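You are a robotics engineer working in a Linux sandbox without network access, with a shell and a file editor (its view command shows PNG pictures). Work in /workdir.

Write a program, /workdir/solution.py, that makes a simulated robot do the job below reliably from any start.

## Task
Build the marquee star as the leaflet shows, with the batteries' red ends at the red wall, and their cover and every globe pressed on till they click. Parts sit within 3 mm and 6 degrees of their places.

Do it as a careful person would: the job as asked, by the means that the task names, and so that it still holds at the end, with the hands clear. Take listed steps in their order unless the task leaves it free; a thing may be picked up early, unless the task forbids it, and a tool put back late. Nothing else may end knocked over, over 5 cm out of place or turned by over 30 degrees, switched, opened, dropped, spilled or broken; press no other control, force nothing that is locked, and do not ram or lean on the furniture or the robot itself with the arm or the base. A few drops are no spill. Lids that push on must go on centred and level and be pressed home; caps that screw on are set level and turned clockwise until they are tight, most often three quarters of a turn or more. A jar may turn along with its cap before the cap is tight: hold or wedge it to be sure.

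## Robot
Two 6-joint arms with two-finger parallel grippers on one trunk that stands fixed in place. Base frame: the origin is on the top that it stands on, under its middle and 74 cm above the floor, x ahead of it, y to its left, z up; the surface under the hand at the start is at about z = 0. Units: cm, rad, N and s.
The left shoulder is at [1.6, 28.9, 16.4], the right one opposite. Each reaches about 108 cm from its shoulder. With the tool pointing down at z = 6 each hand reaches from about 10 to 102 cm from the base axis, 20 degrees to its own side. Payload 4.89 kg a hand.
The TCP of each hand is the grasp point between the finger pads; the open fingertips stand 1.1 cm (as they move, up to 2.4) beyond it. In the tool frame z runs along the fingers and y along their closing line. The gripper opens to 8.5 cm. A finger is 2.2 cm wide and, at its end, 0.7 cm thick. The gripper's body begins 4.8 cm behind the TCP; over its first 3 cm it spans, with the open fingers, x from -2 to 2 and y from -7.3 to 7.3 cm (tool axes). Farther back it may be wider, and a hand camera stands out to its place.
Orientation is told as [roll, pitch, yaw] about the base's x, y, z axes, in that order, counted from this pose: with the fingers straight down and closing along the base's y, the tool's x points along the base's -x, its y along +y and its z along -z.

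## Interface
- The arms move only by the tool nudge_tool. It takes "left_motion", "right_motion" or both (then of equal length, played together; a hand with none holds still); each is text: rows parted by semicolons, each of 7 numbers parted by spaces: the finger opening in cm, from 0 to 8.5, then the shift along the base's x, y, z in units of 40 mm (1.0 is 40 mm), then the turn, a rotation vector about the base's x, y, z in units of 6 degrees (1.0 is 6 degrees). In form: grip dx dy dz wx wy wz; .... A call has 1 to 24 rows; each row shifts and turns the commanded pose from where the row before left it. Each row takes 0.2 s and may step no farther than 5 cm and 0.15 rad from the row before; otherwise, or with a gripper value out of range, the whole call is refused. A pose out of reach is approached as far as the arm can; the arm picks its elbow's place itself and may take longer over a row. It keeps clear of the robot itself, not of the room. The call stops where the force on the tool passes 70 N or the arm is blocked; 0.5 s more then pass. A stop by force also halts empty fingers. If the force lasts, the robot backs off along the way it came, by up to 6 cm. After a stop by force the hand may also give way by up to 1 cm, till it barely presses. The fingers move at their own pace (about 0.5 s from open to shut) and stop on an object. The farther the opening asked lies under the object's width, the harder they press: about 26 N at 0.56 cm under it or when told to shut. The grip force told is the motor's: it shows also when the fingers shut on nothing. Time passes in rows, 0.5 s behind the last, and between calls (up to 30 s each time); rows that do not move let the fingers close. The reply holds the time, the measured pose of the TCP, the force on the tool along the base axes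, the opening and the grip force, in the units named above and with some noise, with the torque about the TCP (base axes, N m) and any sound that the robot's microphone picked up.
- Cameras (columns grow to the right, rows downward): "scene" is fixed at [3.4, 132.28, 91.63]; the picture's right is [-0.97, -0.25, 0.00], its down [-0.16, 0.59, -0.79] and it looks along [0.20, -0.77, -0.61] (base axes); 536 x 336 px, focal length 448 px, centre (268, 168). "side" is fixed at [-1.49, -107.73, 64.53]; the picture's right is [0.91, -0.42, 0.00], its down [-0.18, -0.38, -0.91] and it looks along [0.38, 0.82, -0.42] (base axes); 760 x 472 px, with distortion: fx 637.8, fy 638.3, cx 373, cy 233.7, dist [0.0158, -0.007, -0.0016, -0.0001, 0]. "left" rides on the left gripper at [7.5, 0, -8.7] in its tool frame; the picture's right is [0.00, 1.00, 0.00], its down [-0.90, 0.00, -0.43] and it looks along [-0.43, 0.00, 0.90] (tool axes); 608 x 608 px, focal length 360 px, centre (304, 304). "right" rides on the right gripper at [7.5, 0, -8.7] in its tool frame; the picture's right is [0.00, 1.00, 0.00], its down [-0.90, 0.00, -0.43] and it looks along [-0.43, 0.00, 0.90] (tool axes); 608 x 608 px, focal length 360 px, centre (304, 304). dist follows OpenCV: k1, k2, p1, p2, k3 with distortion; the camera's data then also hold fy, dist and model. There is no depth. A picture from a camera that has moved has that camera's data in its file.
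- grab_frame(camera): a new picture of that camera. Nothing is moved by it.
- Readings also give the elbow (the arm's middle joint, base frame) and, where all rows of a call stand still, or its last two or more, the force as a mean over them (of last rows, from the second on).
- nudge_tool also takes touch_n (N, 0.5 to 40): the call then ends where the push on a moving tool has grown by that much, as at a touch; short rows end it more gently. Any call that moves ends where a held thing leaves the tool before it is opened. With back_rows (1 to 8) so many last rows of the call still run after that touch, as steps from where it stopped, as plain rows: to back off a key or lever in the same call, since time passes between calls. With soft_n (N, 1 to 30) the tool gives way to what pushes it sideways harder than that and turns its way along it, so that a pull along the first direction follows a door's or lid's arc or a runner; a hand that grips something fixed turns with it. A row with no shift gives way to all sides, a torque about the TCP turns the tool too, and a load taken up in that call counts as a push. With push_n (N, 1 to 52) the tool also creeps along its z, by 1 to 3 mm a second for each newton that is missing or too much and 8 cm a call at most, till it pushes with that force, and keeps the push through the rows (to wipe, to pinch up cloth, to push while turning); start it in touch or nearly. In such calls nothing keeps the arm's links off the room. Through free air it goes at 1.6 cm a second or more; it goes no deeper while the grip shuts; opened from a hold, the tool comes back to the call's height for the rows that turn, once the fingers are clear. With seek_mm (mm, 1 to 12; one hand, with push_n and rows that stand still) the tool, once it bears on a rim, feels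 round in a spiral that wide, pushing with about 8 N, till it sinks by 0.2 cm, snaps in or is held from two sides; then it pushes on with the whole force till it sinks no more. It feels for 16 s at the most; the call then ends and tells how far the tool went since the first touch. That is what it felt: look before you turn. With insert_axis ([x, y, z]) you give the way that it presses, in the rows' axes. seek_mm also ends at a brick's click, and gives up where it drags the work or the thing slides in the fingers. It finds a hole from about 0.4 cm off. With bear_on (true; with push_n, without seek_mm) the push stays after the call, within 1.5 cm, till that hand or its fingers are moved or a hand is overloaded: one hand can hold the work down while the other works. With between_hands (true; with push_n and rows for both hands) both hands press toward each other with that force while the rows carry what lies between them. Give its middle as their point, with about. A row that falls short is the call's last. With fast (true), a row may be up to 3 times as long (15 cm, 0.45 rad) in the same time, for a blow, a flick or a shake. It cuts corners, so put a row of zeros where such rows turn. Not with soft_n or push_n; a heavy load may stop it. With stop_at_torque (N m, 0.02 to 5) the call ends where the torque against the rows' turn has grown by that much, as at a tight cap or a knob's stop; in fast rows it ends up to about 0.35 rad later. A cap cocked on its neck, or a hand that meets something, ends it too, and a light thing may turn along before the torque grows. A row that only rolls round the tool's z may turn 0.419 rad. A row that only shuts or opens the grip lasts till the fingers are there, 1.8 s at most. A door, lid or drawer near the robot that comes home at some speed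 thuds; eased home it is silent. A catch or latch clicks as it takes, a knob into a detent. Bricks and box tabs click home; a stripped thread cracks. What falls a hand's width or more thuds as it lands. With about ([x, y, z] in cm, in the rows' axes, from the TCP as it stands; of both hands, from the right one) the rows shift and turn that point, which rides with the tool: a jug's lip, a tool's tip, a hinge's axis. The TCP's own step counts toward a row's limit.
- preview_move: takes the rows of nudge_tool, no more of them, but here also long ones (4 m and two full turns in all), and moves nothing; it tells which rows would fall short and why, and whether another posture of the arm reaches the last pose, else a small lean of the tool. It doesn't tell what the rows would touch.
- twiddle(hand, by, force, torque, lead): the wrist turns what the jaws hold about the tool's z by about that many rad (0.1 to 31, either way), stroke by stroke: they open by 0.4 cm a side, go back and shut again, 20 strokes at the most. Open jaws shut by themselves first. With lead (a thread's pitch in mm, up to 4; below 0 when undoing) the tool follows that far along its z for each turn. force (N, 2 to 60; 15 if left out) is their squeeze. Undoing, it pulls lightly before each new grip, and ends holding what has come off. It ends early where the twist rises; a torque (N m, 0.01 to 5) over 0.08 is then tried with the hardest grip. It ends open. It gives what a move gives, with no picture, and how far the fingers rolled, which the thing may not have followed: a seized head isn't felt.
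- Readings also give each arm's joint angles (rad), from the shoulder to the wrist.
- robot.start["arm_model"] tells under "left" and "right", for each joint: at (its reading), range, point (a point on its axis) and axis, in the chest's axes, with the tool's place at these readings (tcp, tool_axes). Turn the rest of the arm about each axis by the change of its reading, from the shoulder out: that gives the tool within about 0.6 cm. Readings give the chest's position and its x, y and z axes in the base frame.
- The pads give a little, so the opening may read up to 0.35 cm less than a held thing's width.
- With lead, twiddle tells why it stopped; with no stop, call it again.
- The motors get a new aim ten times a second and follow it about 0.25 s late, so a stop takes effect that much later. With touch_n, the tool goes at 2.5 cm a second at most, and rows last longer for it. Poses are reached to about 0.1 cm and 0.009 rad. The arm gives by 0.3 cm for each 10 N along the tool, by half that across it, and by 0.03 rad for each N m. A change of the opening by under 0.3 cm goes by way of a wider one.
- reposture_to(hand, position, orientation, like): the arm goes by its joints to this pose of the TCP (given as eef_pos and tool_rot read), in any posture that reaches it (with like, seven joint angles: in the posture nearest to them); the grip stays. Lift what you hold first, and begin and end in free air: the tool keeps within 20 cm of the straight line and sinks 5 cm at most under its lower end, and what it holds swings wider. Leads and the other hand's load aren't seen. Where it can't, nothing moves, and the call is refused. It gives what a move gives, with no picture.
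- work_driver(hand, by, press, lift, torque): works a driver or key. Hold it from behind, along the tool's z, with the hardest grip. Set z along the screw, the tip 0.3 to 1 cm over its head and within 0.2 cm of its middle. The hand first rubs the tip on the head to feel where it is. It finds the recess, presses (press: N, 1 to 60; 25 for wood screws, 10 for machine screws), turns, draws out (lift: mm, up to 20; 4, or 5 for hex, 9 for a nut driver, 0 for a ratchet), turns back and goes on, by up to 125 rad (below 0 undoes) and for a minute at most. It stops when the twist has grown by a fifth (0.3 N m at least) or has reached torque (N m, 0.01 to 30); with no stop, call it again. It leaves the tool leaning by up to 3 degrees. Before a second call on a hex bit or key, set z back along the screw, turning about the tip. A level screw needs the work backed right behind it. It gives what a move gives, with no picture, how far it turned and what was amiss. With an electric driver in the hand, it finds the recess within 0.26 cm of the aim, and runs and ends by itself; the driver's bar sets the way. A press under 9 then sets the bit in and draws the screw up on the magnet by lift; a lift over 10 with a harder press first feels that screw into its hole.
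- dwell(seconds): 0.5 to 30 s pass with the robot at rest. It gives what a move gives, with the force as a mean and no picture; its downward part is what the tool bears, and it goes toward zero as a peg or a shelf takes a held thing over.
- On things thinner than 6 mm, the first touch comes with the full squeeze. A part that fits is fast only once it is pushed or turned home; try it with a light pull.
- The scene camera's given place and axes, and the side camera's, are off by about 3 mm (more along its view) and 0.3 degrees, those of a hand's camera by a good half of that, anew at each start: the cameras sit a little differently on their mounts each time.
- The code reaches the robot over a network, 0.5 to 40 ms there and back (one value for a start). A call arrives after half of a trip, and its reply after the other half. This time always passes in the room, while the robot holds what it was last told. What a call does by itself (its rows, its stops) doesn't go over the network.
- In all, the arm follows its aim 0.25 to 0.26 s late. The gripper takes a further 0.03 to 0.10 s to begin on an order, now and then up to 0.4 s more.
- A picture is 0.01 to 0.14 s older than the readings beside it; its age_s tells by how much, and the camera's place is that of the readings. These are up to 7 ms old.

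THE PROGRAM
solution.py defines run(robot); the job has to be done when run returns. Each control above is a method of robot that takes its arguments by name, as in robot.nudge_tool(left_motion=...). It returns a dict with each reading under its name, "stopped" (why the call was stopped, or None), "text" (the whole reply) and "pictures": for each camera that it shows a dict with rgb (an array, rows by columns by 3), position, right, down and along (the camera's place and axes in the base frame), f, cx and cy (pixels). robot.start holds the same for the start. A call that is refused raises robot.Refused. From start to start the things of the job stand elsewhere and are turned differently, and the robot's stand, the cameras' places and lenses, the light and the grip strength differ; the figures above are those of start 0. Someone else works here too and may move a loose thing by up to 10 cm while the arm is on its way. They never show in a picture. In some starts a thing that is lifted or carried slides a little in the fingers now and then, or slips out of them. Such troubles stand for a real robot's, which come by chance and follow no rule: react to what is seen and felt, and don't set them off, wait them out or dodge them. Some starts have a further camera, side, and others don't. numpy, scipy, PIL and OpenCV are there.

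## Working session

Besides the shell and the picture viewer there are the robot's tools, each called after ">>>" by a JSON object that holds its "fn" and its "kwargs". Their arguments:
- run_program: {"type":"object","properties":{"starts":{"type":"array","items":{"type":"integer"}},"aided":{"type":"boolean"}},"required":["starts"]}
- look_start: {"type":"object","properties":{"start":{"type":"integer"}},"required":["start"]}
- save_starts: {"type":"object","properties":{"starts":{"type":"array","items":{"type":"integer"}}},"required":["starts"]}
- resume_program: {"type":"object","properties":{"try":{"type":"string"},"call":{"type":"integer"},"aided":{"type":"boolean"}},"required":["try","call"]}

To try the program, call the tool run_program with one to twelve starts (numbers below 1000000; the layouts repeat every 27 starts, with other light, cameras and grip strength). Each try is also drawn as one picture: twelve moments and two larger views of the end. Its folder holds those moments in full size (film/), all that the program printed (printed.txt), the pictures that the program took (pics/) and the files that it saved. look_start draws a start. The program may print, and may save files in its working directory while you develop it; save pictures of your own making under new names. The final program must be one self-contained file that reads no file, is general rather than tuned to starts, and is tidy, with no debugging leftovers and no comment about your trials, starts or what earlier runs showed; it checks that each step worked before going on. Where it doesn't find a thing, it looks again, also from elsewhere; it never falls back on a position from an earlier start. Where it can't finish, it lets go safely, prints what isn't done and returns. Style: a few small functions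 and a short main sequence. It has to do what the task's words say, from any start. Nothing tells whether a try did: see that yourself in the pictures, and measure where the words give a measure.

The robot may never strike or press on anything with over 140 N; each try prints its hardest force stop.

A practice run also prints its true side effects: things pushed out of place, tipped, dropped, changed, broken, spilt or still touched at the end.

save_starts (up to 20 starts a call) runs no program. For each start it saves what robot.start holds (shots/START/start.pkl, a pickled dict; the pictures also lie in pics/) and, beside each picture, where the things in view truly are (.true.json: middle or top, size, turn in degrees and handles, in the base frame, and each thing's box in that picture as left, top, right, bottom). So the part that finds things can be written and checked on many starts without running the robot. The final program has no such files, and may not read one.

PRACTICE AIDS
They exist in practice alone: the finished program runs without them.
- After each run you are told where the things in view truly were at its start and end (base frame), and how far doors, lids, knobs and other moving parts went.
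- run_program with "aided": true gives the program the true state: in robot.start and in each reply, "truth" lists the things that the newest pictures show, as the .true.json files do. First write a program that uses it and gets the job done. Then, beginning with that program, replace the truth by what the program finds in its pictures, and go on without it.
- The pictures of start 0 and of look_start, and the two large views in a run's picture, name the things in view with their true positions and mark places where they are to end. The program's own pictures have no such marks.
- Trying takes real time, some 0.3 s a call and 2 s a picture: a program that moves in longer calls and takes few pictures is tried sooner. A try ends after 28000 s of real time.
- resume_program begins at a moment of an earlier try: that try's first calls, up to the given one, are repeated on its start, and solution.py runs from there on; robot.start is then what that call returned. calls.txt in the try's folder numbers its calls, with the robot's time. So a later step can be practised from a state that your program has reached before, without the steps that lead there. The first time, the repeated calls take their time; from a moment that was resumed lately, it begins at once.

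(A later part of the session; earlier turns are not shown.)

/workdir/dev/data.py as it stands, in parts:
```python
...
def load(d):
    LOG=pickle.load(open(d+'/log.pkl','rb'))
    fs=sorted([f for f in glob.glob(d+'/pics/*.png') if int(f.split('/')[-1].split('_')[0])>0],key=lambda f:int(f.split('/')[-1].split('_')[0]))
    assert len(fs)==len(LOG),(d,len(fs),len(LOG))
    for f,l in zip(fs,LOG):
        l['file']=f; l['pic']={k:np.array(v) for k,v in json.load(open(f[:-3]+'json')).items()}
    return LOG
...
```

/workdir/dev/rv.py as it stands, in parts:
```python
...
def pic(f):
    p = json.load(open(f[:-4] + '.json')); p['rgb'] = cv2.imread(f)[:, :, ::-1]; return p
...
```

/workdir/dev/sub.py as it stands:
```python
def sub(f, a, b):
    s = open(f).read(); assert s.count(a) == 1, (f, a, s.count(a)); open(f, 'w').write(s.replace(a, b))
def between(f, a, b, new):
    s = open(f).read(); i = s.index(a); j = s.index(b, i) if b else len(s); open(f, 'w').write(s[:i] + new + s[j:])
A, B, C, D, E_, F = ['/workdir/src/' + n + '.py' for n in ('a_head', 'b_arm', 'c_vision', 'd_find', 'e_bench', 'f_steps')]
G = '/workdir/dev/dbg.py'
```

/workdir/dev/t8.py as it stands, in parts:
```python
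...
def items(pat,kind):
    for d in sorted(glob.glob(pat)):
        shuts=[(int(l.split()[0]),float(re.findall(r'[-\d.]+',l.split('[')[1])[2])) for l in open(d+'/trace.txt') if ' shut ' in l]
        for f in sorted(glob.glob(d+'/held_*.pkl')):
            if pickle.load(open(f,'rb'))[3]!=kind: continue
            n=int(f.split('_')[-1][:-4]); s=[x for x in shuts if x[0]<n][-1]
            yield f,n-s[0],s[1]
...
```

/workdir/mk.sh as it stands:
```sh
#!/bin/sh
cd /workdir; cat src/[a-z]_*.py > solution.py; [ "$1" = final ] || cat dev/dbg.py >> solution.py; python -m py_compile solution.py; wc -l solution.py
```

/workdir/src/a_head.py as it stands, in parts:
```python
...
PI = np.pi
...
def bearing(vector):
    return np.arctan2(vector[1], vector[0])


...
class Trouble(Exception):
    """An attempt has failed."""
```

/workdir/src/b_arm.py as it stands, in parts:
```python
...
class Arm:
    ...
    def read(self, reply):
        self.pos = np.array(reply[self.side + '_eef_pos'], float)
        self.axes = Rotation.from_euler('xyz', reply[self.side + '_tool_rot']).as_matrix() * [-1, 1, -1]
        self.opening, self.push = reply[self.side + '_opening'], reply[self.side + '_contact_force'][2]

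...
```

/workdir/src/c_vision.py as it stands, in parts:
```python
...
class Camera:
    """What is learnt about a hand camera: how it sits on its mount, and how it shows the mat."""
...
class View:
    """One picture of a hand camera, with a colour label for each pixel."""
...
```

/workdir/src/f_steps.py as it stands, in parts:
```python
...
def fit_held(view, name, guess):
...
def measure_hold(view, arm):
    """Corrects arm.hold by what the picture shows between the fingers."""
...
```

```bash
cd /workdir; grep -n "held" runs/032_start205/trace.txt | cut -c1-150; grep -n grab runs/032_start205/calls.txt | awk '{print $1}' | cut -d: -f2 | tr '\n' ' '; echo; ls runs/032_start205/pics/*.png | sed 's/.*\///' | sort -n | tr '\n' ' '
```

```text
19: 118  267   held [ 0.31 -0.01  1.84] change [ 0.31 -0.01 -0.01] turn -0.81 q0.91/3 pitch -1.6
31: 157  324   held [-0.09 -0.    1.85] change [-0.09 -0.   -0.  ] turn 0.39 q0.92/1 pitch 0.3
51: 225  427   held [ 0.2  -0.01  2.83] change [ 0.2  -0.01  0.33] turn -0.02 q0.90/15 pitch -0.7
73: 295  544    nudge l {} [50.14 46.85 11.95] F [-0.4 -0.2  0.1] op 0.01 stopped in row 7 (left hand): the held thing left the tool; the comman 
83: 358  694   held [-0.1  -0.04  2.61] change [-0.1  -0.04  0.21] turn 0.26 q1.00/1 pitch 0.2
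95: 393  752   held [ 0.29 -0.05  1.35] change [ 0.29 -0.05 -0.07] turn 0.00 q0.98/1 pitch -0.4
107: 426  797   held [ 0.04 -0.04  1.21] change [ 0.04 -0.04 -0.21] turn -0.00 q0.98/1 pitch 0.9
119: 465  842   held [ 0.11 -0.03  1.3 ] change [ 0.11 -0.03 -0.12] turn 0.00 q0.98/1 pitch 0.9
139: 596  915   held [ 0.07 -0.04  1.43] change [ 0.07 -0.04  0.01] turn 0.00 q0.95/1 pitch 1.0
159: 659  988   held [-0.02 -0.01  1.47] change [-0.02 -0.01  0.05] turn -0.00 q0.94/1 pitch -0.6
171: 690 1032   held [-0.37 -0.07  2.31] change [-0.37 -0.07  0.89] turn -0.00 q0.88/15 pitch -2.4
177: 716 1060   held [-0.53 -0.09  2.6 ] change [-0.16 -0.02  0.3 ] turn 0.00 q0.88/15 pitch -2.4
183: 744 1090   held [-0.53 -0.05  2.51] change [-0.    0.03 -0.1 ] turn 0.00 q0.90/3 pitch -2.2
189: 771 1119   held [-0.57 -0.06  2.71] change [-0.04 -0.01  0.21] turn 0.00 q0.91/6 pitch -1.3
207: 867 1303   held [-0.13 -0.07  1.45] change [-0.13 -0.07  0.03] turn 0.00 q0.88/15 pitch -0.0
219: 900 1347   held [ 0.02 -0.05  1.39] change [ 0.02 -0.05 -0.03] turn 0.00 q0.97/1 pitch 1.3
231: 933 1392   held [0.06 0.02 1.5 ] change [0.06 0.02 0.08] turn 0.00 q0.92/1 pitch 1.5
251: 994 1467   held [ 0.09 -0.15  1.21] change [ 0.09 -0.15 -0.21] turn 0.00 q0.95/1 pitch 0.9
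271:1044 1544   held [-0.52 -0.03  2.29] change [-0.52 -0.03  0.87] turn 0.00 q0.90/15 pitch -8.9
277:1070 1572   held [-0.5  -0.02  2.34] change [0.03 0.01 0.05] turn 0.00 q0.87/15 pitch -8.0
283:1096 1600   held [-0.07 -0.09  1.68] change [ 0.42 -0.07 -0.66] turn 0.00 q0.89/15 pitch 3.6
4 7 10 13 18 21 24 27 30 33 36 39 42 46 58 61 64 67 72 75 78 81 84 87 90 94 98 101 104 108 118 147 157 194 215 225 256 259 262 265 289 298 301 304 307 310 314 319 322 325 328 331 334 337 340 343 349 358 384 393 417 426 456 465 530 587 596 625 650 659 681 690 716 744 771 808 811 814 817 822 825 828 831 834 837 840 844 848 851 854 858 867 891 900 924 933 958 985 994 1017 1035 1044 1070 1096 
000_left.png 000_right.png 000_scene.png 000_side.png 005_left.png 008_left.png 012_left.png 015_left.png 021_right.png 025_right.png 029_right.png 032_right.png 036_right.png 039_right.png 044_right.png 048_right.png 051_right.png 057_right.png 072_left.png 076_left.png 079_left.png 083_left.png 089_right.png 092_right.png 095_right.png 099_right.png 102_right.png 105_right.png 109_right.png 113_right.png 118_right.png 122_right.png 125_right.png 130_right.png 142_right.png 173_right.png 184_right.png 224_right.png 247_right.png 257_right.png 290_left.png 294_left.png 297_left.png 300_left.png 325_left.png 335_left.png 338_left.png 341_left.png 344_left.png 347_left.png 352_left.png 357_right.png 360_right.png 363_right.png 366_right.png 370_right.png 373_right.png 376_right.png 379_right.png 382_right.png 389_left.png 399_left.png 426_right.png 435_right.png 460_right.png 469_right.png 500_right.png 509_right.png 575_right.png 633_right.png 642_right.png 671_right.png 697_right.png 706_right.png 729_right.png 738_right.png 765_right.png 793_right.png 821_right.png 859_left.png 862_left.png 865_left.png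 868_left.png 873_right.png 876_right.png 879_right.png 882_right.png 885_right.png 888_right.png 891_right.png 896_right.png 900_right.png 903_right.png 906_right.png 910_right.png 920_right.png 944_right.png 953_right.png 978_right.png 987_right.png 1012_right.png 1040_right.png 1049_right.png 1072_right.png 1091_right.png 1100_right.png 1126_right.png 1153_right.png 
```

```bash
cd /workdir; python - <<'E'
import cv2, numpy as np
d='runs/032_start205/pics/'
ims=[cv2.resize(cv2.imread(d+'%03d_right.png'%n)[270:450,214:394],None,fx=2.8,fy=2.8,interpolation=cv2.INTER_CUBIC) for n in (706,738,920,953,1100,1153)]
cv2.imwrite('v/a.png',np.vstack([np.hstack(ims[:3]),np.hstack(ims[3:])]))
E
sed -n 262,295p runs/032_start205/trace.txt | cut -c1-600
```

```text
1023 1508    shut 2.47 [ 31.01 -43.76   2.9 ]
1027 1510   choose put the pink globe down cost 0.88 [ 38.62 -49.83   3.   -72.   -28.  ] clear 9.00 [ 39.   -51.     2.05 288.     0.  ] q1.00 RELAY lean -28
1029 1518    nudge r {'touch_n': 6} [ 38.56 -49.78   4.02] F [0.1 0.1 0.1] op 2.47  
1030 1521    nudge r {'touch_n': 2} [ 38.53 -49.86   3.13] F [-0.3  0.9 -0.3] op 2.47 stopped in row 12 (right hand): the force on the tool changed by as mu 
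1033 1524   choose grip a pink globe cost 0.08 [ 39.   -51.     3.47 -42.     0.  ] clear 9.00 [ 39.   -51.     2.05 288.     0.  ] q1.00 ready
1036 1528   choose grip a pink globe cost 0.02 [ 38.78 -50.99   3.62 -45.     0.  ] clear 9.00 [ 38.78 -50.99   2.2    0.     0.  ] q1.00 ready
1038 1534    nudge r {'touch_n': 6} [ 38.75 -51.01   4.69] F [-0.2  0.4  0. ] op 3.71  
1039 1536    nudge r {'touch_n': 3} [ 38.72 -50.96   3.62] F [0.  0.9 0. ] op 3.71  
1040 1537    shut 2.45 [ 38.72 -50.96   3.62]
1044 1544   held [-0.52 -0.03  2.29] change [-0.52 -0.03  0.87] turn 0.00 q0.90/15 pitch -8.9
1044 1544   rim 1 [32.87  3.25  4.72  2.21  0.  ] moved [0.05 0.03 0.01] q0.75
1045 1544   seat [35.96 -6.64  8.29 32.21  0.  ]
1046 1547    nudge r {'touch_n': 6} [36.11 -6.52  9.9 ] F [-0.1 -0.5  0.5] op 2.45  
1066 1569   lower True +0.07,+0.05,-0.0 z1.44/-0 | +0.08,+0.07,-0.0 z1.33/0 | +0.07,+0.07,-0.0 z1.24/-1 | -0.00,-0.00,-0.0 z1.13/0 | +0.07,+0.06,-0.0 z1.03/-1 | -0.00,+0.01,-0.0 z0.92/-1 | -0.13,+0.02,-0.0 z0.83/-0 | +0.03,-0.04,-0.0 z0.66/-1 | +0.03,-0.04,-0.0 z0.57/-1 | +0.02,-0.01,-0.0 z0.45/-0 | +0.08,+0.09,-0.0 z0.33/-2 | -0.05,+0.08,-0.0 z0.23/-0 | -0.06,+0.08,-0.0 z0.12/1 | -0.05,+0.07,-0.0 z-0.03/2 | +0.05,+0.14,-0.0 z-0.06/3 | +0.11,+0.09,-0.0 z-0.06/4 | +0.05,+0.12,-0.0 z-0.08/8 | +0.07,+0.20,-0.0 z-0.06/13 | +0.09,+0.22,-0.0 z-0.07/15 | +0.09,+0.21,-0.0 z-0.07/17
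1066 1569   pressed False off [ 0.09  0.21 -0.07] yaw -0.01
1070 1572   held [-0.5  -0.02  2.34] change [0.03 0.01 0.05] turn 0.00 q0.87/15 pitch -8.0
1070 1572   rim 1 [32.84  3.28  4.72  2.24  0.  ] moved [-0.03  0.02  0.03] q0.79
1071 1572   seat [35.96 -6.6   8.34 32.24  0.  ]
1072 1575    nudge r {'touch_n': 6} [36.04 -6.59 10.02] F [-0.2 -0.1  0.4] op 2.45  
1092 1598   lower True +0.07,+0.00,-0.0 z1.59/0 | -0.05,+0.06,-0.0 z1.40/0 | +0.06,+0.07,-0.0 z1.25/-1 | +0.01,-0.01,-0.0 z1.13/-0 | -0.01,+0.01,-0.0 z1.04/0 | +0.00,+0.00,-0.0 z0.84/-0 | -0.07,-0.05,-0.0 z0.74/0 | -0.06,-0.04,-0.0 z0.61/-1 | +0.01,-0.01,-0.0 z0.54/-0 | +0.00,-0.01,-0.0 z0.43/0 | +0.01,+0.01,-0.0 z0.33/-0 | +0.02,+0.01,-0.0 z0.18/-0 | +0.02,+0.01,-0.0 z0.01/0 | -0.10,+0.00,-0.0 z-0.09/2 | -0.05,-0.05,-0.0 z-0.10/4 | -0.02,-0.02,-0.0 z-0.13/5 | +0.03,+0.01,-0.0 z-0.14/8 | +0.03,+0.00,-0.0 z-0.14/9 | +0.06,+0.04,-0.0 z-0.15/16 | +0.10,+0.08,+0.4 z-0.15/18
1092 1598   pressed False off [ 0.1   0.08 -0.15] yaw 0.36
1096 1600   held [-0.07 -0.09  1.68] change [ 0.42 -0.07 -0.66] turn 0.00 q0.89/15 pitch 3.6
1096 1600   rim 1 [32.88  3.24  4.72  2.19  0.  ] moved [ 0.04 -0.03 -0.05] q0.73
1097 1600   seat [36.31 -6.36  7.68 32.19  0.  ]
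1098 1604    nudge r {'touch_n': 6} [36.22 -6.18  9.28] F [-0.5  0.8  0.8] op 2.45  
1115 1623   lower True +0.04,+0.05,+0.0 z1.41/1 | +0.01,-0.06,+0.0 z1.34/-0 | -0.03,-0.02,+0.0 z1.19/-0 | -0.03,-0.04,+0.0 z1.09/-0 | +0.03,+0.04,+0.0 z0.94/0 | -0.03,-0.03,+0.0 z0.72/0 | -0.03,-0.03,+0.0 z0.64/0 | -0.04,-0.01,+0.0 z0.54/-1 | +0.02,+0.04,+0.0 z0.43/-0 | +0.04,+0.02,+0.0 z0.22/1 | +0.00,-0.03,-0.0 z0.08/0 | +0.01,-0.00,+0.0 z-0.10/-1 | +0.02,-0.00,+0.0 z-0.12/2 | +0.09,+0.04,+0.0 z-0.12/6 | +0.06,+0.01,+0.0 z-0.13/8 | -0.01,-0.00,-0.1 z-0.23/9 snap | -0.02,-0.01,+0.0 z-0.23/12
1115 1623   pressed True off [-0.02 -0.01 -0.23] yaw 0.01
1119 1632 END pics 104 real 2441
```

View /workdir/v/a.png

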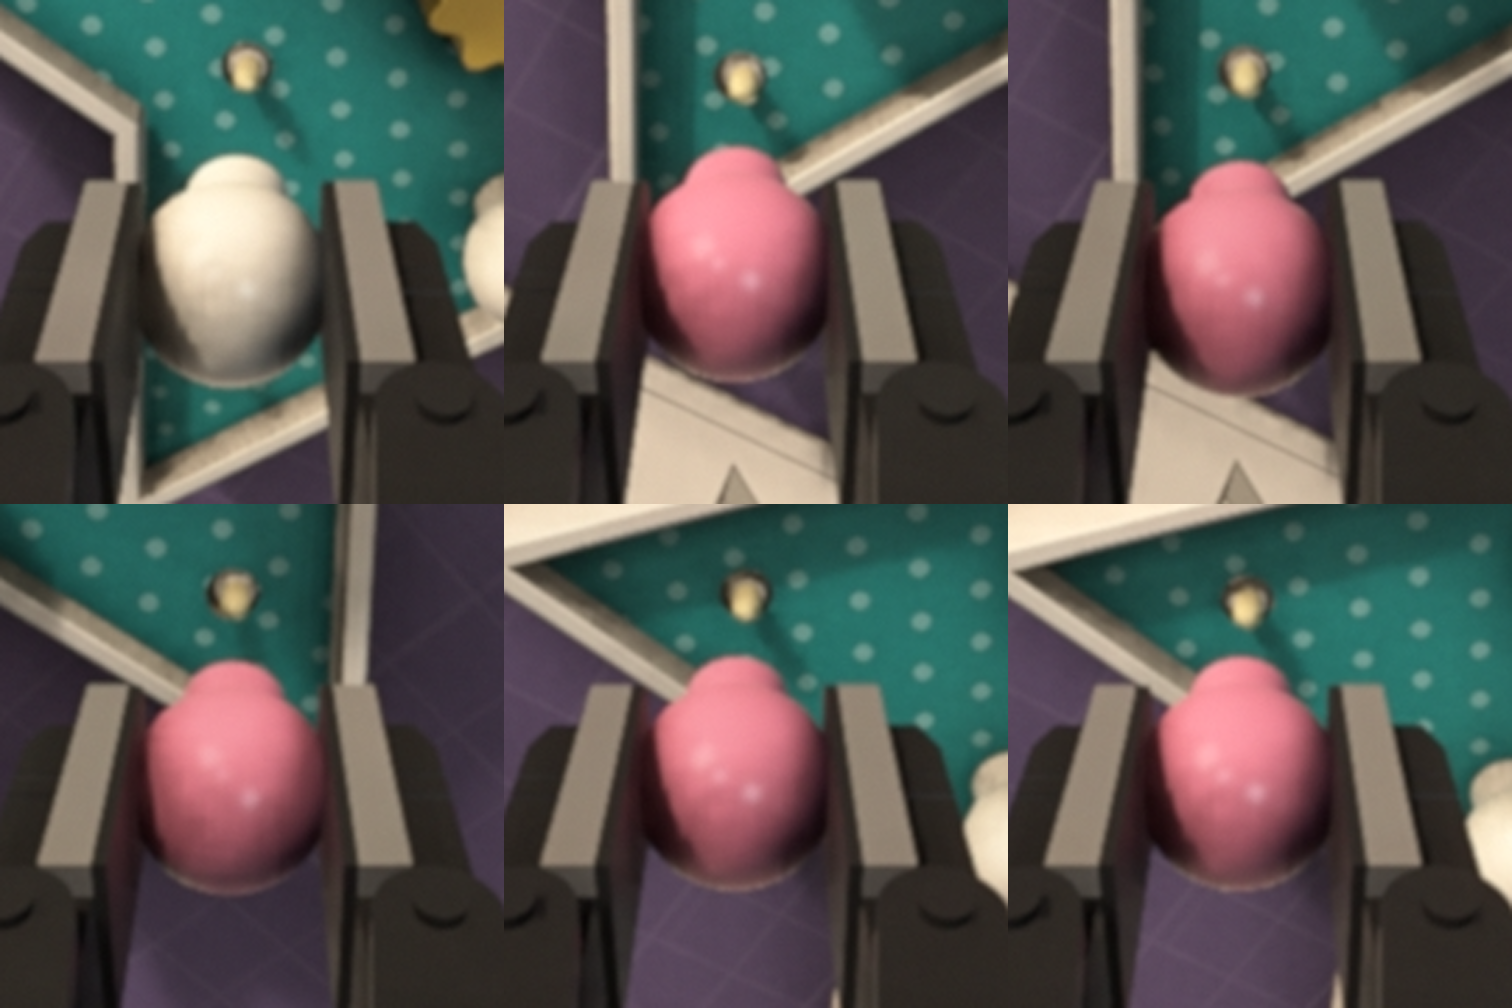

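```bash
cd /workdir; cat > dev/heldset.py <<'E'
import glob, re, os, pickle, numpy as np, json
rows=[]
for d in sorted(glob.glob('/workdir/runs/0[23]*_start*')):
    if not os.path.exists(d+'/trace.txt') or int(os.path.basename(d)[:3])<24: continue
    grabs=[int(l.split()[0]) for l in open(d+'/calls.txt') if 'grab_frame' in l]
    pics=sorted([f for f in glob.glob(d+'/pics/*.png') if not os.path.basename(f).startswith('000_') and ('left' in os.path.basename(f) or 'right' in os.path.basename(f))], key=lambda f:int(os.path.basename(f).split('_')[0]))
    if len(grabs)!=len(pics): print('skip',d,len(grabs),len(pics)); continue
    name=None; cur=None; first=True; base=None; op=None
    for l in open(d+'/trace.txt'):
        m=re.search(r'STEP \d+ (.*) real',l)
        if m: name=m.group(1)
        m=re.search(r'shut (\S+)',l)
        if m: first=True; op=float(m.group(1))
        m=re.match(r'\s*(\d+)\s+\d+\s+held \[(.*?)\] change \[(.*?)\] turn (\S+) q(\S+)/(\d+)',l)
        if m:
            off,ch=np.array(m.group(2).split(),float),np.array(m.group(3).split(),float)
            if first: base=off-ch
            cur=dict(d=d,name=name,call=int(m.group(1)),pic=pics[grabs.index(int(m.group(1)))],off=off,change=ch,base=base,q=float(m.group(5)),n=int(m.group(6)),first=first,op=op,ok=None,end=None); rows.append(cur); first=False
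        m=re.search(r'pressed (\w+) off \[(.*?)\]',l)
        if m and cur: cur['ok']=m.group(1)=='True'; cur['end']=np.array(m.group(2).split(),float)
pickle.dump(rows,open('/workdir/dev/heldset.pkl','wb'))
np.set_printoptions(suppress=True,precision=2)
print(len(rows))
for r in rows:
    if 'globe' in r['name'] and (np.linalg.norm(r['change'])>0.5 or not r['ok'] or r['n']>1 or abs(r['end'][2])>0.3): print(r['d'][-12:],r['name'][:5],r['call'],r['first'],r['change'],r['q'],r['n'],r['ok'],r['end'])
g=[r for r in rows if 'globe' in r['name'] and r['ok']]
print(len(g), np.std([r['change'] for r in g],0), np.mean([r['end'] for r in g],0), np.std([r['end'] for r in g],0))
E
python dev/heldset.py
```

```text
920
/024_start54 white 377 True [-0.    0.03  0.13] 0.85 15 True [ 0.03  0.   -0.17]
/024_start56 white 321 True [ 0.06 -0.08 -0.04] 0.92 3 True [-0.    0.    0.03]
/024_start56 white 355 True [ 0.12 -0.02  0.14] 0.9 15 True [ 0.03  0.03 -0.14]
/024_start56 pink  452 True [ 0.12  0.04 -0.15] 0.84 15 True [-0.01 -0.03 -0.01]
/024_start56 pink  518 True [ 0.06 -0.05 -0.03] 0.89 15 True [ 0.01  0.06 -0.05]
/024_start62 pink  659 True [-0.02  0.01 -0.04] 0.92 9 True [ 0.04 -0.01 -0.1 ]
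/024_start62 pink  692 True [-0.02  0.01 -0.06] 0.92 2 True [ 0.04  0.05 -0.04]
/024_start79 pink  478 True [ 0.01  0.   -0.25] 0.9 15 True [-0.    0.03 -0.03]
/026_start43 white 420 True [ 0.12 -0.05 -0.1 ] 0.96 1 None None
/026_start43 white 534 True [ 0.09 -0.05 -0.18] 0.97 1 None None
/026_start44 white 728 True [ 0.04  0.04 -0.12] 0.97 1 None None
/026_start44 white 844 True [ 0.08  0.05 -0.02] 0.91 2 None None
/026_start44 pink  1031 True [-0.02  0.01 -0.18] 0.9 15 True [ 0.03 -0.05 -0.05]
/026_start45 white 857 True [-0.06  0.02 -0.03] 0.97 1 None None
/026_start45 white 972 True [ 0.08 -0.   -0.14] 0.95 1 None None
/026_start45 pink  1087 True [0.01 0.01 0.09] 0.91 12 None None
027_start101 white 297 True [ 0.12  0.02 -0.24] 0.92 6 True [-0.01  0.03 -0.01]
027_start101 pink  428 True [-0.04 -0.13 -0.08] 0.92 2 True [ 0.05 -0.   -0.1 ]
027_start101 pink  562 True [-0.04 -0.02  0.01] 0.87 15 True [ 0.03  0.02 -0.15]
027_start102 white 310 True [-0.08  0.05 -0.17] 0.83 15 True [-0.01  0.06  0.  ]
027_start102 white 406 True [ 0.14  0.03 -0.11] 0.82 15 True [-0.01  0.01  0.01]
027_start102 pink  438 True [ 0.03  0.03 -0.05] 0.9 15 True [ 0.02 -0.03 -0.  ]
027_start102 pink  470 True [-0.02  0.05 -0.03] 0.9 15 True [ 0.04  0.1  -0.17]
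027_start102 pink  504 True [ 0.23 -0.04 -0.12] 0.86 15 True [-0.03  0.01 -0.02]
027_start102 pink  569 True [ 0.14 -0.05 -0.22] 0.9 15 True [ 0.02 -0.07 -0.01]
027_start103 white 384 True [-0.12 -0.   -0.1 ] 0.9 15 True [ 0.01  0.03 -0.08]
027_start103 pink  448 True [-0.04 -0.02  0.22] 0.92 3 True [ 0.03  0.02 -0.11]
027_start103 pink  483 True [0.1  0.01 0.  ] 0.91 3 True [-0.03  0.07 -0.08]
027_start103 pink  517 True [ 0.06 -0.02  0.07] 0.91 7 True [ 0.   -0.02 -0.16]
027_start103 pink  551 True [-0.07 -0.    0.05] 0.88 15 True [-0.02 -0.03 -0.05]
027_start104 pink  403 True [-0.05 -0.06 -0.02] 0.9 9 True [ 0.06  0.06 -0.21]
027_start104 pink  539 True [ 0.08 -0.04 -0.01] 0.89 15 True [ 0.04 -0.01 -0.1 ]
/027_start84 pink  432 True [ 0.03 -0.03 -0.09] 0.9 7 True [ 0.05  0.01 -0.08]
/027_start84 pink  499 True [-0.01 -0.04 -0.07] 0.89 15 True [-0.01  0.05 -0.06]
/027_start84 pink  564 True [-0.02 -0.12 -0.02] 0.87 15 True [ 0.04 -0.06 -0.16]
/027_start87 white 397 True [-0.1  -0.1   0.24] 0.9 15 True [ 0.05  0.01 -0.23]
/027_start87 pink  432 True [-0.01 -0.06 -0.09] 0.88 15 True [ 0.03 -0.01 -0.09]
/027_start87 pink  465 True [ 0.18 -0.04  0.07] 0.9 15 True [ 0.    0.02 -0.14]
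/027_start87 pink  671 True [-0.12 -0.07  0.01] 0.88 15 True [ 0.11  0.01 -0.21]
/027_start88 white 328 True [ 0.12 -0.   -0.12] 0.91 3 True [ 0.01 -0.01  0.04]
/027_start90 pink  378 True [-0.03  0.   -0.  ] 0.95 2 True [ 0.08  0.06 -0.16]
/027_start91 white 394 True [ 0.09 -0.02  0.04] 0.91 11 True [0.01 0.02 0.01]
/027_start96 white 356 True [ 0.06 -0.08 -0.15] 0.91 6 True [-0.01  0.04 -0.01]
/027_start96 white 389 True [ 0.06 -0.2  -0.03] 0.9 15 True [ 0.    0.05 -0.13]
/027_start96 pink  537 True [-0.02 -0.06 -0.16] 0.93 3 True [ 0.08 -0.01 -0.02]
028_start106 white 375 True [ 0.14 -0.08 -0.29] 0.85 15 True [-0.05 -0.06  0.13]
028_start107 white 213 True [ 0.1   0.01 -0.05] 0.9 15 True [ 0.02  0.05 -0.04]
028_start107 white 246 True [ 0.09 -0.01 -0.05] 0.9 15 True [0.01 0.01 0.01]
028_start107 white 278 True [-0.07  0.04  0.14] 0.87 15 True [-0.01  0.06 -0.27]
028_start107 white 344 True [ 0.09  0.02 -0.27] 0.87 15 True [ 0.01 -0.01  0.23]
028_start107 white 375 True [ 0.28 -0.03 -0.31] 0.89 15 False [-0.01 -0.09  0.55]
028_start107 white 393 False [-0.09  0.01  0.31] 0.86 15 True [-0.02 -0.04  0.23]
028_start107 pink  436 True [ 0.05 -0.04 -0.17] 0.88 15 True [ 0.01 -0.01  0.09]
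028_start107 pink  468 True [-0.08  0.03  0.09] 0.85 15 True [-0.02  0.03 -0.24]
028_start107 pink  502 True [-0.09  0.05 -0.05] 0.93 2 True [-0.03  0.07 -0.1 ]
028_start107 pink  534 True [-0.01  0.01 -0.06] 0.9 3 True [ 0.    0.01 -0.11]
028_start107 pink  600 True [ 0.03 -0.01 -0.03] 0.92 2 True [ 0.   -0.01 -0.08]
028_start108 pink  409 True [-0.08 -0.01 -0.08] 0.92 2 True [-0.02  0.05 -0.04]
028_start108 pink  474 True [-0.04 -0.09 -0.  ] 0.92 2 True [-0.01  0.02 -0.04]
028_start109 pink  372 True [ 0.12 -0.09 -0.13] 0.85 15 True [ 0.04 -0.01  0.02]
028_start109 pink  499 True [-0.04 -0.04 -0.  ] 0.87 15 True [ 0.02  0.   -0.08]
/028_start94 pink  487 True [ 0.08 -0.05 -0.16] 0.92 3 True [ 0.06  0.03 -0.04]
/028_start95 white 358 True [ 0.03  0.04 -0.15] 0.91 6 True [ 0.05 -0.02 -0.05]
/028_start95 pink  522 True [-0.01  0.05 -0.14] 0.93 6 True [ 0.03 -0.02 -0.08]
/028_start98 white 315 True [-0.1   0.07 -0.08] 0.88 15 True [-0.06 -0.   -0.01]
/028_start98 white 444 True [ 0.08  0.07 -0.01] 0.85 15 True [-0.02 -0.02 -0.04]
/028_start98 pink  477 True [-0.01  0.03  0.06] 0.9 6 True [ 0.04  0.04 -0.1 ]
/028_start98 pink  510 True [ 0.1   0.02 -0.11] 0.88 15 True [ 0.   -0.01 -0.04]
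/028_start98 pink  543 True [ 0.05  0.03 -0.05] 0.92 6 True [ 0.02 -0.02 -0.1 ]
/028_start98 pink  607 True [-0.07  0.12  0.02] 0.87 15 True [ 0.02 -0.01 -0.2 ]
029_start110 white 389 True [ 0.15 -0.07  0.05] 1.0 3 True [-0.01 -0.03  0.01]
029_start110 pink  454 True [ 0.09 -0.11 -0.29] 0.91 3 True [ 0.02 -0.05  0.16]
029_start126 white 426 True [-0.01 -0.07 -0.15] 0.93 6 True [ 0.02 -0.03 -0.15]
029_start126 pink  459 True [ 0.04 -0.06 -0.15] 0.91 3 True [ 0.   -0.02  0.22]
029_start126 pink  489 True [ 0.   -0.06 -0.12] 0.93 7 True [ 0.    0.05 -0.1 ]
029_start126 pink  524 True [-0.05 -0.07 -0.13] 0.89 15 True [ 0.02  0.02 -0.08]
029_start126 pink  591 True [ 0.09 -0.06  0.07] 0.89 15 True [ 0.05 -0.02 -0.12]
/029_start78 white 357 True [ 0.05  0.04 -0.05] 0.92 3 True [-0.02 -0.01  0.08]
/029_start99 pink  465 True [ 0.01  0.08 -0.17] 0.87 15 True [ 0.02  0.03 -0.01]
/029_start99 pink  530 True [-0.05  0.07 -0.15] 0.95 2 True [-0.02  0.09 -0.09]
/030_start47 white 542 True [ 0.02 -0.05 -0.12] 0.89 15 None None
/030_start47 white 616 True [-0.01  0.    0.  ] 0.83 15 None None
/030_start47 white 689 True [ 0.12 -0.11 -0.18] 0.84 15 None None
/030_start47 white 762 True [-0.04 -0.09 -0.11] 0.78 15 None None
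/030_start47 white 835 True [-0.05 -0.08 -0.04] 0.8 15 None None
/030_start47 white 908 True [-0.81 -0.07  0.84] 0.84 15 None None
/030_start49 white 583 True [0.14 0.05 0.01] 0.92 1 None None
/030_start49 white 651 True [ 0.2   0.02 -0.12] 0.93 3 True [-0.03 -0.02  0.03]
/030_start50 white 629 True [0.07 0.03 0.01] 0.9 1 False [0.08 0.51 0.98]
/030_start50 white 645 False [ 0.04 -0.   -0.06] 0.92 3 False [-0.08 -0.1   1.19]
/030_start50 white 666 False [-0.05 -0.    0.01] 0.92 1 False [0.04 0.01 1.04]
/030_start50 white 692 False [ 0.01 -0.01  0.02] 0.92 2 False [-0.18 -0.08  1.25]
/030_start50 pink  993 True [-0.01  0.17 -0.03] 0.89 15 True [ 0.04  0.05 -0.13]
/030_start53 white 566 True [0.06 0.03 0.02] 0.95 1 None None
/030_start53 white 636 True [-0.03  0.05  0.1 ] 0.88 15 None None
/030_start53 white 710 True [ 0.06 -0.09 -0.12] 0.95 1 None None
/030_start53 white 784 True [ 0.02  0.03 -0.05] 0.9 2 None None
/030_start53 white 858 True [ 0.07  0.03 -0.17] 0.95 1 None None
/030_start53 white 932 True [ 0.09  0.02 -0.09] 0.93 1 None None
/030_start55 white 464 True [ 0.09  0.05 -0.2 ] 0.92 1 False [0.03 0.03 1.34]
/030_start55 white 482 True [0.03 0.02 1.1 ] 0.95 8 True [-0.05 -0.03  0.05]
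/030_start55 pink  515 True [-0.01  0.05 -0.14] 0.93 1 None None
/030_start55 pink  583 True [ 0.16 -0.01 -0.21] 0.9 15 None None
/030_start55 pink  656 True [ 0.08 -0.03 -0.27] 0.92 1 None None
/030_start55 pink  729 True [ 0.05 -0.02 -0.14] 0.93 1 None None
/030_start55 pink  802 True [ 0.23 -0.13 -0.22] 0.92 6 None None
/030_start55 pink  875 True [ 0.03  0.05 -0.02] 0.93 1 None None
/031_start47 white 514 True [ 0.05 -0.02 -0.15] 0.85 15 None None
/031_start47 pink  633 True [ 0.3  -0.03 -0.08] 0.91 1 None None
/031_start50 pink  739 True [ 0.07  0.04 -0.08] 0.92 3 True [0.03 0.03 0.04]
/031_start53 white 690 True [-0.01  0.13 -0.11] 0.95 1 None None
/031_start53 pink  910 True [-0.04  0.04 -0.16] 0.98 1 None None
/031_start55 white 589 True [-0.06  0.09 -0.05] 0.92 6 None None
/031_start55 white 673 True [0.   0.09 0.05] 0.95 3 True [-0.02  0.03 -0.03]
/031_start55 pink  708 True [ 0.17  0.03 -0.13] 0.89 15 None None
/031_start55 pink  790 True [-0.09 -0.03 -0.03] 0.92 6 True [ 0.08  0.06 -0.11]
/031_start57 white 476 True [0.17 0.   0.  ] 0.93 1 None None
/031_start57 white 592 True [-0.07 -0.02 -0.02] 0.88 15 None None
/031_start57 white 676 True [-0.04 -0.02  0.08] 0.89 15 True [-0.02  0.03 -0.03]
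032_start200 white 432 True [ 0.06 -0.04  0.  ] 0.91 2 True [-0.03 -0.01  0.05]
032_start200 white 519 True [ 0.04 -0.06  0.13] 0.85 15 True [ 0.06  0.09 -0.17]
032_start200 pink  554 True [-0.19 -0.05  0.1 ] 0.9 6 True [ 0.07  0.05 -0.25]
032_start201 white 347 True [-0.11  0.04 -0.04] 0.88 15 True [-0.04  0.07 -0.1 ]
032_start201 white 379 True [ 0.01 -0.01 -0.04] 0.87 15 True [-0.03 -0.01 -0.01]
032_start201 pink  444 True [ 0.16  0.09 -0.13] 0.92 6 True [-0.04  0.1  -0.03]
032_start201 pink  513 True [-0.   -0.02  0.19] 0.97 6 True [ 0.05  0.07 -0.22]
032_start201 pink  548 True [ 0.12  0.05 -0.11] 0.9 15 True [ 0.01  0.04 -0.15]
032_start201 pink  604 True [-0.02  0.05  0.1 ] 0.85 15 True [ 0.07  0.01 -0.18]
032_start202 white 268 True [-0.02  0.1  -0.09] 0.91 2 True [-0.06  0.06 -0.07]
032_start202 white 301 True [-0.04 -0.01 -0.11] 0.91 2 True [ 0.    0.04 -0.11]
032_start202 white 390 True [-0.01 -0.04  0.02] 0.9 15 True [ 0.05 -0.02 -0.11]
032_start202 pink  424 True [ 0.06  0.01 -0.02] 0.88 15 True [ 0.02  0.03 -0.04]
032_start203 white 266 True [ 0.01  0.02 -0.17] 0.92 6 True [ 0.    0.03 -0.06]
032_start203 white 366 True [-0.1  -0.03  0.02] 0.84 15 True [ 0.09 -0.   -0.22]
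032_start203 pink  435 True [-0.01  0.03  0.01] 0.88 15 True [ 0.04  0.08 -0.21]
032_start204 pink  576 True [-0.11 -0.05  0.22] 0.92 14 True [ 0.11  0.07 -0.35]
032_start205 pink  690 True [-0.37 -0.07  0.89] 0.88 15 False [-0.01  0.16 -0.17]
032_start205 pink  716 False [-0.16 -0.02  0.3 ] 0.88 15 False [ 0.1   0.08 -0.47]
032_start205 pink  744 False [-0.    0.03 -0.1 ] 0.9 3 False [ 0.14  0.03 -0.39]
032_start205 pink  771 False [-0.04 -0.01  0.21] 0.91 6 False [ 0.15  0.09 -0.59]
032_start205 pink  867 True [-0.13 -0.07  0.03] 0.88 15 True [ 0.04 -0.02 -0.12]
032_start205 pink  1044 True [-0.52 -0.03  0.87] 0.9 15 False [ 0.09  0.21 -0.07]
032_start205 pink  1070 False [0.03 0.01 0.05] 0.87 15 False [ 0.1   0.08 -0.15]
032_start205 pink  1096 False [ 0.42 -0.07 -0.66] 0.89 15 True [-0.02 -0.01 -0.23]
032_start206 white 319 True [-0.02  0.02 -0.04] 0.89 15 True [ 0.01  0.01 -0.02]
032_start207 pink  499 True [ 0.09  0.   -0.16] 0.88 15 True [-0.04 -0.01 -0.02]
032_start208 pink  474 True [ 0.06 -0.01 -0.16] 0.93 7 True [ 0.05  0.04 -0.1 ]
032_start208 pink  603 True [ 0.08 -0.05  0.07] 0.92 12 True [ 0.05  0.03 -0.11]
032_start210 pink  441 True [ 0.09  0.08 -0.22] 0.93 2 True [ 0.05  0.   -0.05]
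032_start210 pink  476 True [-0.08  0.12  0.07] 0.9 3 True [ 0.02  0.06 -0.21]
032_start210 pink  512 True [ 0.04  0.02 -0.  ] 0.88 15 True [-0.01  0.01 -0.02]
032_start210 pink  581 True [-0.13  0.11 -0.11] 0.9 15 True [ 0.05  0.01 -0.04]
032_start211 white 280 True [-0.03  0.08 -0.04] 0.9 15 True [ 0.02  0.07 -0.11]
032_start211 white 381 True [ 0.   -0.02 -0.24] 0.89 15 True [ 0.   -0.07 -0.06]
032_start211 pink  479 True [ 0.06  0.06 -0.05] 0.96 6 True [-0.    0.04 -0.1 ]
487 [0.09 0.06 0.12] [ 0.01  0.   -0.04] [0.03 0.03 0.07]
```

```bash
cd /workdir; cat > dev/t_held2.py <<'E'
exec(open('/workdir/dev/rv.py').read())
import pickle, sys, time
from multiprocessing import Pool
rows=pickle.load(open('/workdir/dev/heldset.pkl','rb'))
def tf(d):
    for f in sorted(glob.glob(d+'/held_*.pkl')):
        pos,axes,op,name,off,turn,mount,mat,p=pickle.load(open(f,'rb'))
        if name!='face': return (np.array(p['position'])-pos)@axes, np.array([p[k] for k in ('right','down','along')])@axes, mount, mat
def one(r):
    d=r['d']; t=tf(d)
    if t is None: return None
    c,R,mount,mat=t
    if 'globe' in r['name']:
        p=pic(r['pic']); axes=np.linalg.solve(np.array([p[k] for k in ('right','down','along')]),R); pos=np.array(p['position'])-axes@c; turn=0; op=r['op']; name=r['name']; off=r['base']
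    else:
        pos,axes,op,name,off,turn,mount,mat,p=pickle.load(open(d+'/held_%03d.pkl'%r['call'],'rb'))
    cam=Camera(); cam.mount=mount; cam.mat=mat; view=View(p,cam,op)
    yaw=bearing(axes[:,1])-PI/2; out=[]
    for down, along in itertools.product((0, 0.35, 0.7), (0, -0.35, 0.35, -0.7, 0.7)):
        guess = np.r_[pos + axes @ (off + [along, 0, down]), yaw + turn, 0]
        pose,q=fit_held(view,name,guess); out.append(np.r_[(pose[:3]-pos)@axes-off,q])
    return np.array(out)
sel=[r for r in rows if r['first'] and r['ok'] is not None and (r['n']>1 or np.linalg.norm(r['change'])>0.3)]
print(len(sel))
with Pool(2) as P: res=P.map(one,sel)
pickle.dump([(r,o) for r,o in zip(sel,res) if o is not None],open('/workdir/dev/heldfits.pkl','wb'))
E
time OMP_NUM_THREADS=1 python dev/t_held2.py
```

```text
202
real	2m20.879s
user	4m18.272s
sys	0m8.167s
```

```bash
cd /workdir; cat > dev/t_held3.py <<'E'
import pickle, numpy as np
np.set_printoptions(suppress=True,precision=2,linewidth=200)
data=pickle.load(open('dev/heldfits.pkl','rb'))
def pick(o,w,stop):
    best=None;bs=-9
    for row in o:
        s=row[3]-w*np.linalg.norm(row[:3])
        if s>bs: best,bs=row,s
        if bs>stop: break
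    return best
for w,stop in ((0,.9),(.1,.88),(.2,.86)):
    print('==',w)
    E={}
    for r,o in data:
        b=pick(o,w,stop)
        if r['ok']: E.setdefault(r['name'].split()[-1],[]).append(b[:3]-r['change']-[0,0,r['end'][2]])
        if np.linalg.norm(b[:3]-r['change'])>0.25 or not r['ok']: print(r['d'][-12:],r['name'],r['call'],'old',r['change'],r['q'],r['ok'],r['end'],'new',b)
    for k,v in E.items(): print(k,len(v),np.mean(v,0),np.std(v,0))
print()
for r,o in data:
    if np.linalg.norm(r['change'])>0.45: print(r['d'][-12:],r['name'],r['call'],r['change'],r['q'],r['ok'],r['end'],' first',o[0])
E
python dev/t_held3.py
```

```text
== 0
/025_start30 battery 366 old [ 0.11  0.03 -0.09] 0.86 False [0.18 0.09 2.93] new [ 0.11  0.03 -0.09  0.86]
/025_start30 battery 467 old [-0.05  0.03 -0.08] 0.86 False [-0.03 -0.12  2.77] new [-0.05  0.03 -0.08  0.86]
/025_start33 battery 247 old [-0.04 -0.09  0.73] 0.74 False [ 0.04  0.02 -0.21] new [-0.04 -0.09  0.73  0.74]
/025_start34 battery 125 old [ 0.15 -0.03 -0.11] 0.83 False [-0.08 -0.06  1.42] new [ 0.15 -0.03 -0.11  0.83]
/025_start34 battery 341 old [ 0.25 -0.02  0.  ] 0.97 False [0.14 0.16 1.4 ] new [ 0.25 -0.02  0.    0.97]
/025_start34 battery 791 old [ 0.25 -0.03 -0.06] 0.89 False [-0.18  0.16  1.44] new [ 0.25 -0.03 -0.06  0.89]
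/025_start34 battery 1016 old [ 0.34 -0.03 -0.07] 0.85 False [0.05 0.04 1.5 ] new [ 0.34 -0.03 -0.07  0.85]
/025_start39 battery 123 old [ 0.01  0.05 -0.07] 0.87 False [0.09 0.07 1.34] new [ 0.01  0.05 -0.07  0.87]
/025_start39 battery 807 old [-0.11  0.04 -0.01] 0.86 False [0.19 0.14 1.39] new [-0.11  0.04 -0.01  0.86]
/025_start39 battery 1033 old [-0.09  0.05 -0.01] 0.89 False [0.12 0.18 1.4 ] new [-0.09  0.05 -0.01  0.89]
028_start107 white globe 375 old [ 0.28 -0.03 -0.31] 0.89 False [-0.01 -0.09  0.55] new [ 0.27 -0.03 -0.3   0.91]
029_start110 pink globe 454 old [ 0.09 -0.11 -0.29] 0.91 True [ 0.02 -0.05  0.16] new [-0.13  0.04 -0.04  0.9 ]
/030_start47 battery 207 old [-0.38  0.01  0.11] 0.93 False [-0.13 -0.03  0.47] new [-0.38  0.01  0.11  0.93]
032_start204 pink globe 576 old [-0.11 -0.05  0.22] 0.92 True [ 0.11  0.07 -0.35] new [-0.03  0.   -0.11  0.91]
032_start205 pink globe 690 old [-0.37 -0.07  0.89] 0.88 False [-0.01  0.16 -0.17] new [ 0.3   0.01 -0.22  0.89]
032_start205 pink globe 1044 old [-0.52 -0.03  0.87] 0.9 False [ 0.09  0.21 -0.07] new [0.06 0.02 0.05 0.89]
battery 39 [-0.    0.    0.07] [0.   0.   0.08]
globe 122 [0.01 0.02 0.07] [0.08 0.07 0.09]
cover 19 [0.   0.   0.06] [0.   0.   0.07]
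face 8 [-0.   -0.    0.08] [0.   0.   0.07]
== 0.1
/025_start30 battery 366 old [ 0.11  0.03 -0.09] 0.86 False [0.18 0.09 2.93] new [ 0.11  0.03 -0.09  0.86]
/025_start30 battery 467 old [-0.05  0.03 -0.08] 0.86 False [-0.03 -0.12  2.77] new [-0.05  0.03 -0.08  0.86]
/025_start33 battery 247 old [-0.04 -0.09  0.73] 0.74 False [ 0.04  0.02 -0.21] new [-0.04 -0.09  0.73  0.74]
/025_start34 battery 125 old [ 0.15 -0.03 -0.11] 0.83 False [-0.08 -0.06  1.42] new [ 0.15 -0.03 -0.11  0.83]
/025_start34 battery 341 old [ 0.25 -0.02  0.  ] 0.97 False [0.14 0.16 1.4 ] new [ 0.25 -0.02  0.    0.97]
/025_start34 battery 791 old [ 0.25 -0.03 -0.06] 0.89 False [-0.18  0.16  1.44] new [ 0.25 -0.03 -0.06  0.89]
/025_start34 battery 1016 old [ 0.34 -0.03 -0.07] 0.85 False [0.05 0.04 1.5 ] new [ 0.34 -0.03 -0.07  0.85]
/025_start39 battery 123 old [ 0.01  0.05 -0.07] 0.87 False [0.09 0.07 1.34] new [ 0.01  0.05 -0.07  0.87]
/025_start39 battery 807 old [-0.11  0.04 -0.01] 0.86 False [0.19 0.14 1.39] new [-0.11  0.04 -0.01  0.86]
/025_start39 battery 1033 old [-0.09  0.05 -0.01] 0.89 False [0.12 0.18 1.4 ] new [-0.09  0.05 -0.01  0.89]
/027_start96 pink globe 537 old [-0.02 -0.06 -0.16] 0.93 True [ 0.08 -0.01 -0.02] new [-0.03  0.03  0.07  0.86]
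028_start107 white globe 375 old [ 0.28 -0.03 -0.31] 0.89 False [-0.01 -0.09  0.55] new [ 0.27 -0.03 -0.3   0.91]
029_start110 pink globe 454 old [ 0.09 -0.11 -0.29] 0.91 True [ 0.02 -0.05  0.16] new [-0.1   0.05 -0.11  0.9 ]
/029_start93 cover 151 old [-0.18  0.07  0.43] 0.93 True [-0.    0.03  0.2 ] new [-0.19  0.07  0.71  0.98]
/030_start47 battery 207 old [-0.38  0.01  0.11] 0.93 False [-0.13 -0.03  0.47] new [-0.38  0.01  0.11  0.93]
032_start204 pink globe 576 old [-0.11 -0.05  0.22] 0.92 True [ 0.11  0.07 -0.35] new [-0.03  0.   -0.11  0.91]
032_start205 pink globe 690 old [-0.37 -0.07  0.89] 0.88 False [-0.01  0.16 -0.17] new [ 0.3   0.01 -0.22  0.89]
032_start205 pink globe 1044 old [-0.52 -0.03  0.87] 0.9 False [ 0.09  0.21 -0.07] new [0.07 0.03 0.02 0.89]
battery 39 [0.   0.   0.06] [0.02 0.01 0.07]
globe 122 [0.01 0.02 0.07] [0.07 0.07 0.08]
cover 19 [0.   0.   0.07] [0.   0.   0.03]
face 8 [-0.   -0.    0.08] [0.   0.   0.07]
== 0.2
/025_start30 battery 366 old [ 0.11  0.03 -0.09] 0.86 False [0.18 0.09 2.93] new [ 0.11  0.03 -0.09  0.86]
/025_start30 battery 467 old [-0.05  0.03 -0.08] 0.86 False [-0.03 -0.12  2.77] new [-0.05  0.03 -0.08  0.86]
/025_start33 battery 247 old [-0.04 -0.09  0.73] 0.74 False [ 0.04  0.02 -0.21] new [-0.04 -0.09  0.73  0.74]
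/025_start34 battery 125 old [ 0.15 -0.03 -0.11] 0.83 False [-0.08 -0.06  1.42] new [ 0.15 -0.03 -0.11  0.83]
/025_start34 battery 341 old [ 0.25 -0.02  0.  ] 0.97 False [0.14 0.16 1.4 ] new [ 0.25 -0.02  0.    0.97]
/025_start34 battery 791 old [ 0.25 -0.03 -0.06] 0.89 False [-0.18  0.16  1.44] new [ 0.25 -0.03 -0.06  0.89]
/025_start34 battery 1016 old [ 0.34 -0.03 -0.07] 0.85 False [0.05 0.04 1.5 ] new [ 0.34 -0.03 -0.07  0.85]
/025_start39 battery 123 old [ 0.01  0.05 -0.07] 0.87 False [0.09 0.07 1.34] new [ 0.01  0.05 -0.07  0.87]
/025_start39 battery 807 old [-0.11  0.04 -0.01] 0.86 False [0.19 0.14 1.39] new [-0.11  0.04 -0.01  0.86]
/025_start39 battery 1033 old [-0.09  0.05 -0.01] 0.89 False [0.12 0.18 1.4 ] new [-0.09  0.05 -0.01  0.89]
/027_start96 pink globe 537 old [-0.02 -0.06 -0.16] 0.93 True [ 0.08 -0.01 -0.02] new [-0.03  0.03  0.07  0.86]
028_start107 white globe 375 old [ 0.28 -0.03 -0.31] 0.89 False [-0.01 -0.09  0.55] new [ 0.27 -0.03 -0.3   0.91]
029_start110 pink globe 454 old [ 0.09 -0.11 -0.29] 0.91 True [ 0.02 -0.05  0.16] new [-0.1   0.05 -0.11  0.9 ]
/030_start47 battery 207 old [-0.38  0.01  0.11] 0.93 False [-0.13 -0.03  0.47] new [-0.38  0.01  0.11  0.93]
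032_start204 pink globe 576 old [-0.11 -0.05  0.22] 0.92 True [ 0.11  0.07 -0.35] new [-0.03  0.   -0.11  0.91]
032_start205 pink globe 690 old [-0.37 -0.07  0.89] 0.88 False [-0.01  0.16 -0.17] new [ 0.21  0.   -0.04  0.86]
032_start205 pink globe 1044 old [-0.52 -0.03  0.87] 0.9 False [ 0.09  0.21 -0.07] new [0.07 0.03 0.02 0.89]
battery 39 [0.01 0.   0.06] [0.03 0.01 0.07]
globe 122 [0.01 0.02 0.06] [0.07 0.07 0.08]
cover 19 [0.   0.   0.06] [0.   0.   0.07]
face 8 [-0.   -0.    0.08] [0.   0.   0.07]

/025_start33 battery 247 [-0.04 -0.09  0.73] 0.74 False [ 0.04  0.02 -0.21]  first [ 0.06 -0.07  0.06  0.47]
/027_start90 white globe 216 [0.02 0.   0.48] 0.95 True [ 0.01 -0.01  0.04]  first [ 0.02 -0.05  0.48  0.93]
/028_start93 face 452 [-0.07 -0.02  0.62] 1.0 True [ 0.    0.06 -0.05]  first [-0.07 -0.02  0.62  1.  ]
029_start110 face 224 [-0.12 -0.07  0.82] 1.0 True [-0.   -0.03 -0.04]  first [-0.12 -0.07  0.82  1.  ]
/029_start93 cover 151 [-0.18  0.07  0.43] 0.93 True [-0.    0.03  0.2 ]  first [-0.18  0.07  0.43  0.93]
/030_start47 face 412 [ 0.11 -0.06  0.55] 0.7 True [ 0.05 -0.   -0.21]  first [ 0.11 -0.06  0.55  0.7 ]
/030_start55 white globe 482 [0.03 0.02 1.1 ] 0.95 True [-0.05 -0.03  0.05]  first [-0.03 -0.01  0.08  0.53]
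032_start200 cover 286 [ 0.   -0.03  0.46] 0.87 True [ 0.02  0.05 -0.13]  first [ 0.   -0.03  0.46  0.87]
032_start205 pink globe 690 [-0.37 -0.07  0.89] 0.88 False [-0.01  0.16 -0.17]  first [ 0.3   0.01 -0.22  0.89]
032_start205 pink globe 1044 [-0.52 -0.03  0.87] 0.9 False [ 0.09  0.21 -0.07]  first [ 0.09  0.03 -0.01  0.87]
032_start209 face 235 [0.13 0.01 0.6 ] 1.0 True [-0.   -0.06 -0.04]  first [0.13 0.01 0.6  1.  ]
```

```bash
cd /workdir; cat > dev/e33.py <<'E'
exec(open('dev/sub.py').read())
between(F, 'def measure_hold', "    hold.offset, hold.turn = (pose", '''def measure_hold(view, arm):
    """Corrects arm.hold by what the picture shows between the fingers. The farther a slide, the more proof it needs."""
    hold, yaw = arm.hold, bearing(arm.axes[:, 1]) - PI / 2
    expected, fits = arm.pos + arm.axes @ hold.offset, []
    for down, along in itertools.product((0, 0.35, 0.7), (0, -0.35, 0.35, -0.7, 0.7)):
        pose, quality = fit_held(view, hold.name, np.r_[expected + arm.axes @ [along, 0, down], yaw + hold.turn, 0])
        fits.append((quality - 0.15 * np.linalg.norm(pose[:3] - expected), pose))
        if fits[-1][0] > 0.87:
            break
    merit, pose = max(fits, key=lambda result: result[0])
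    if merit < 0.53:
        raise Trouble(f'the {hold.name} sits badly in the fingers')
''')
E
python dev/e33.py; ./mk.sh; awk 'length>120{print FILENAME":"FNR": "$0}' src/*.py
```

```text
1209 solution.py
```

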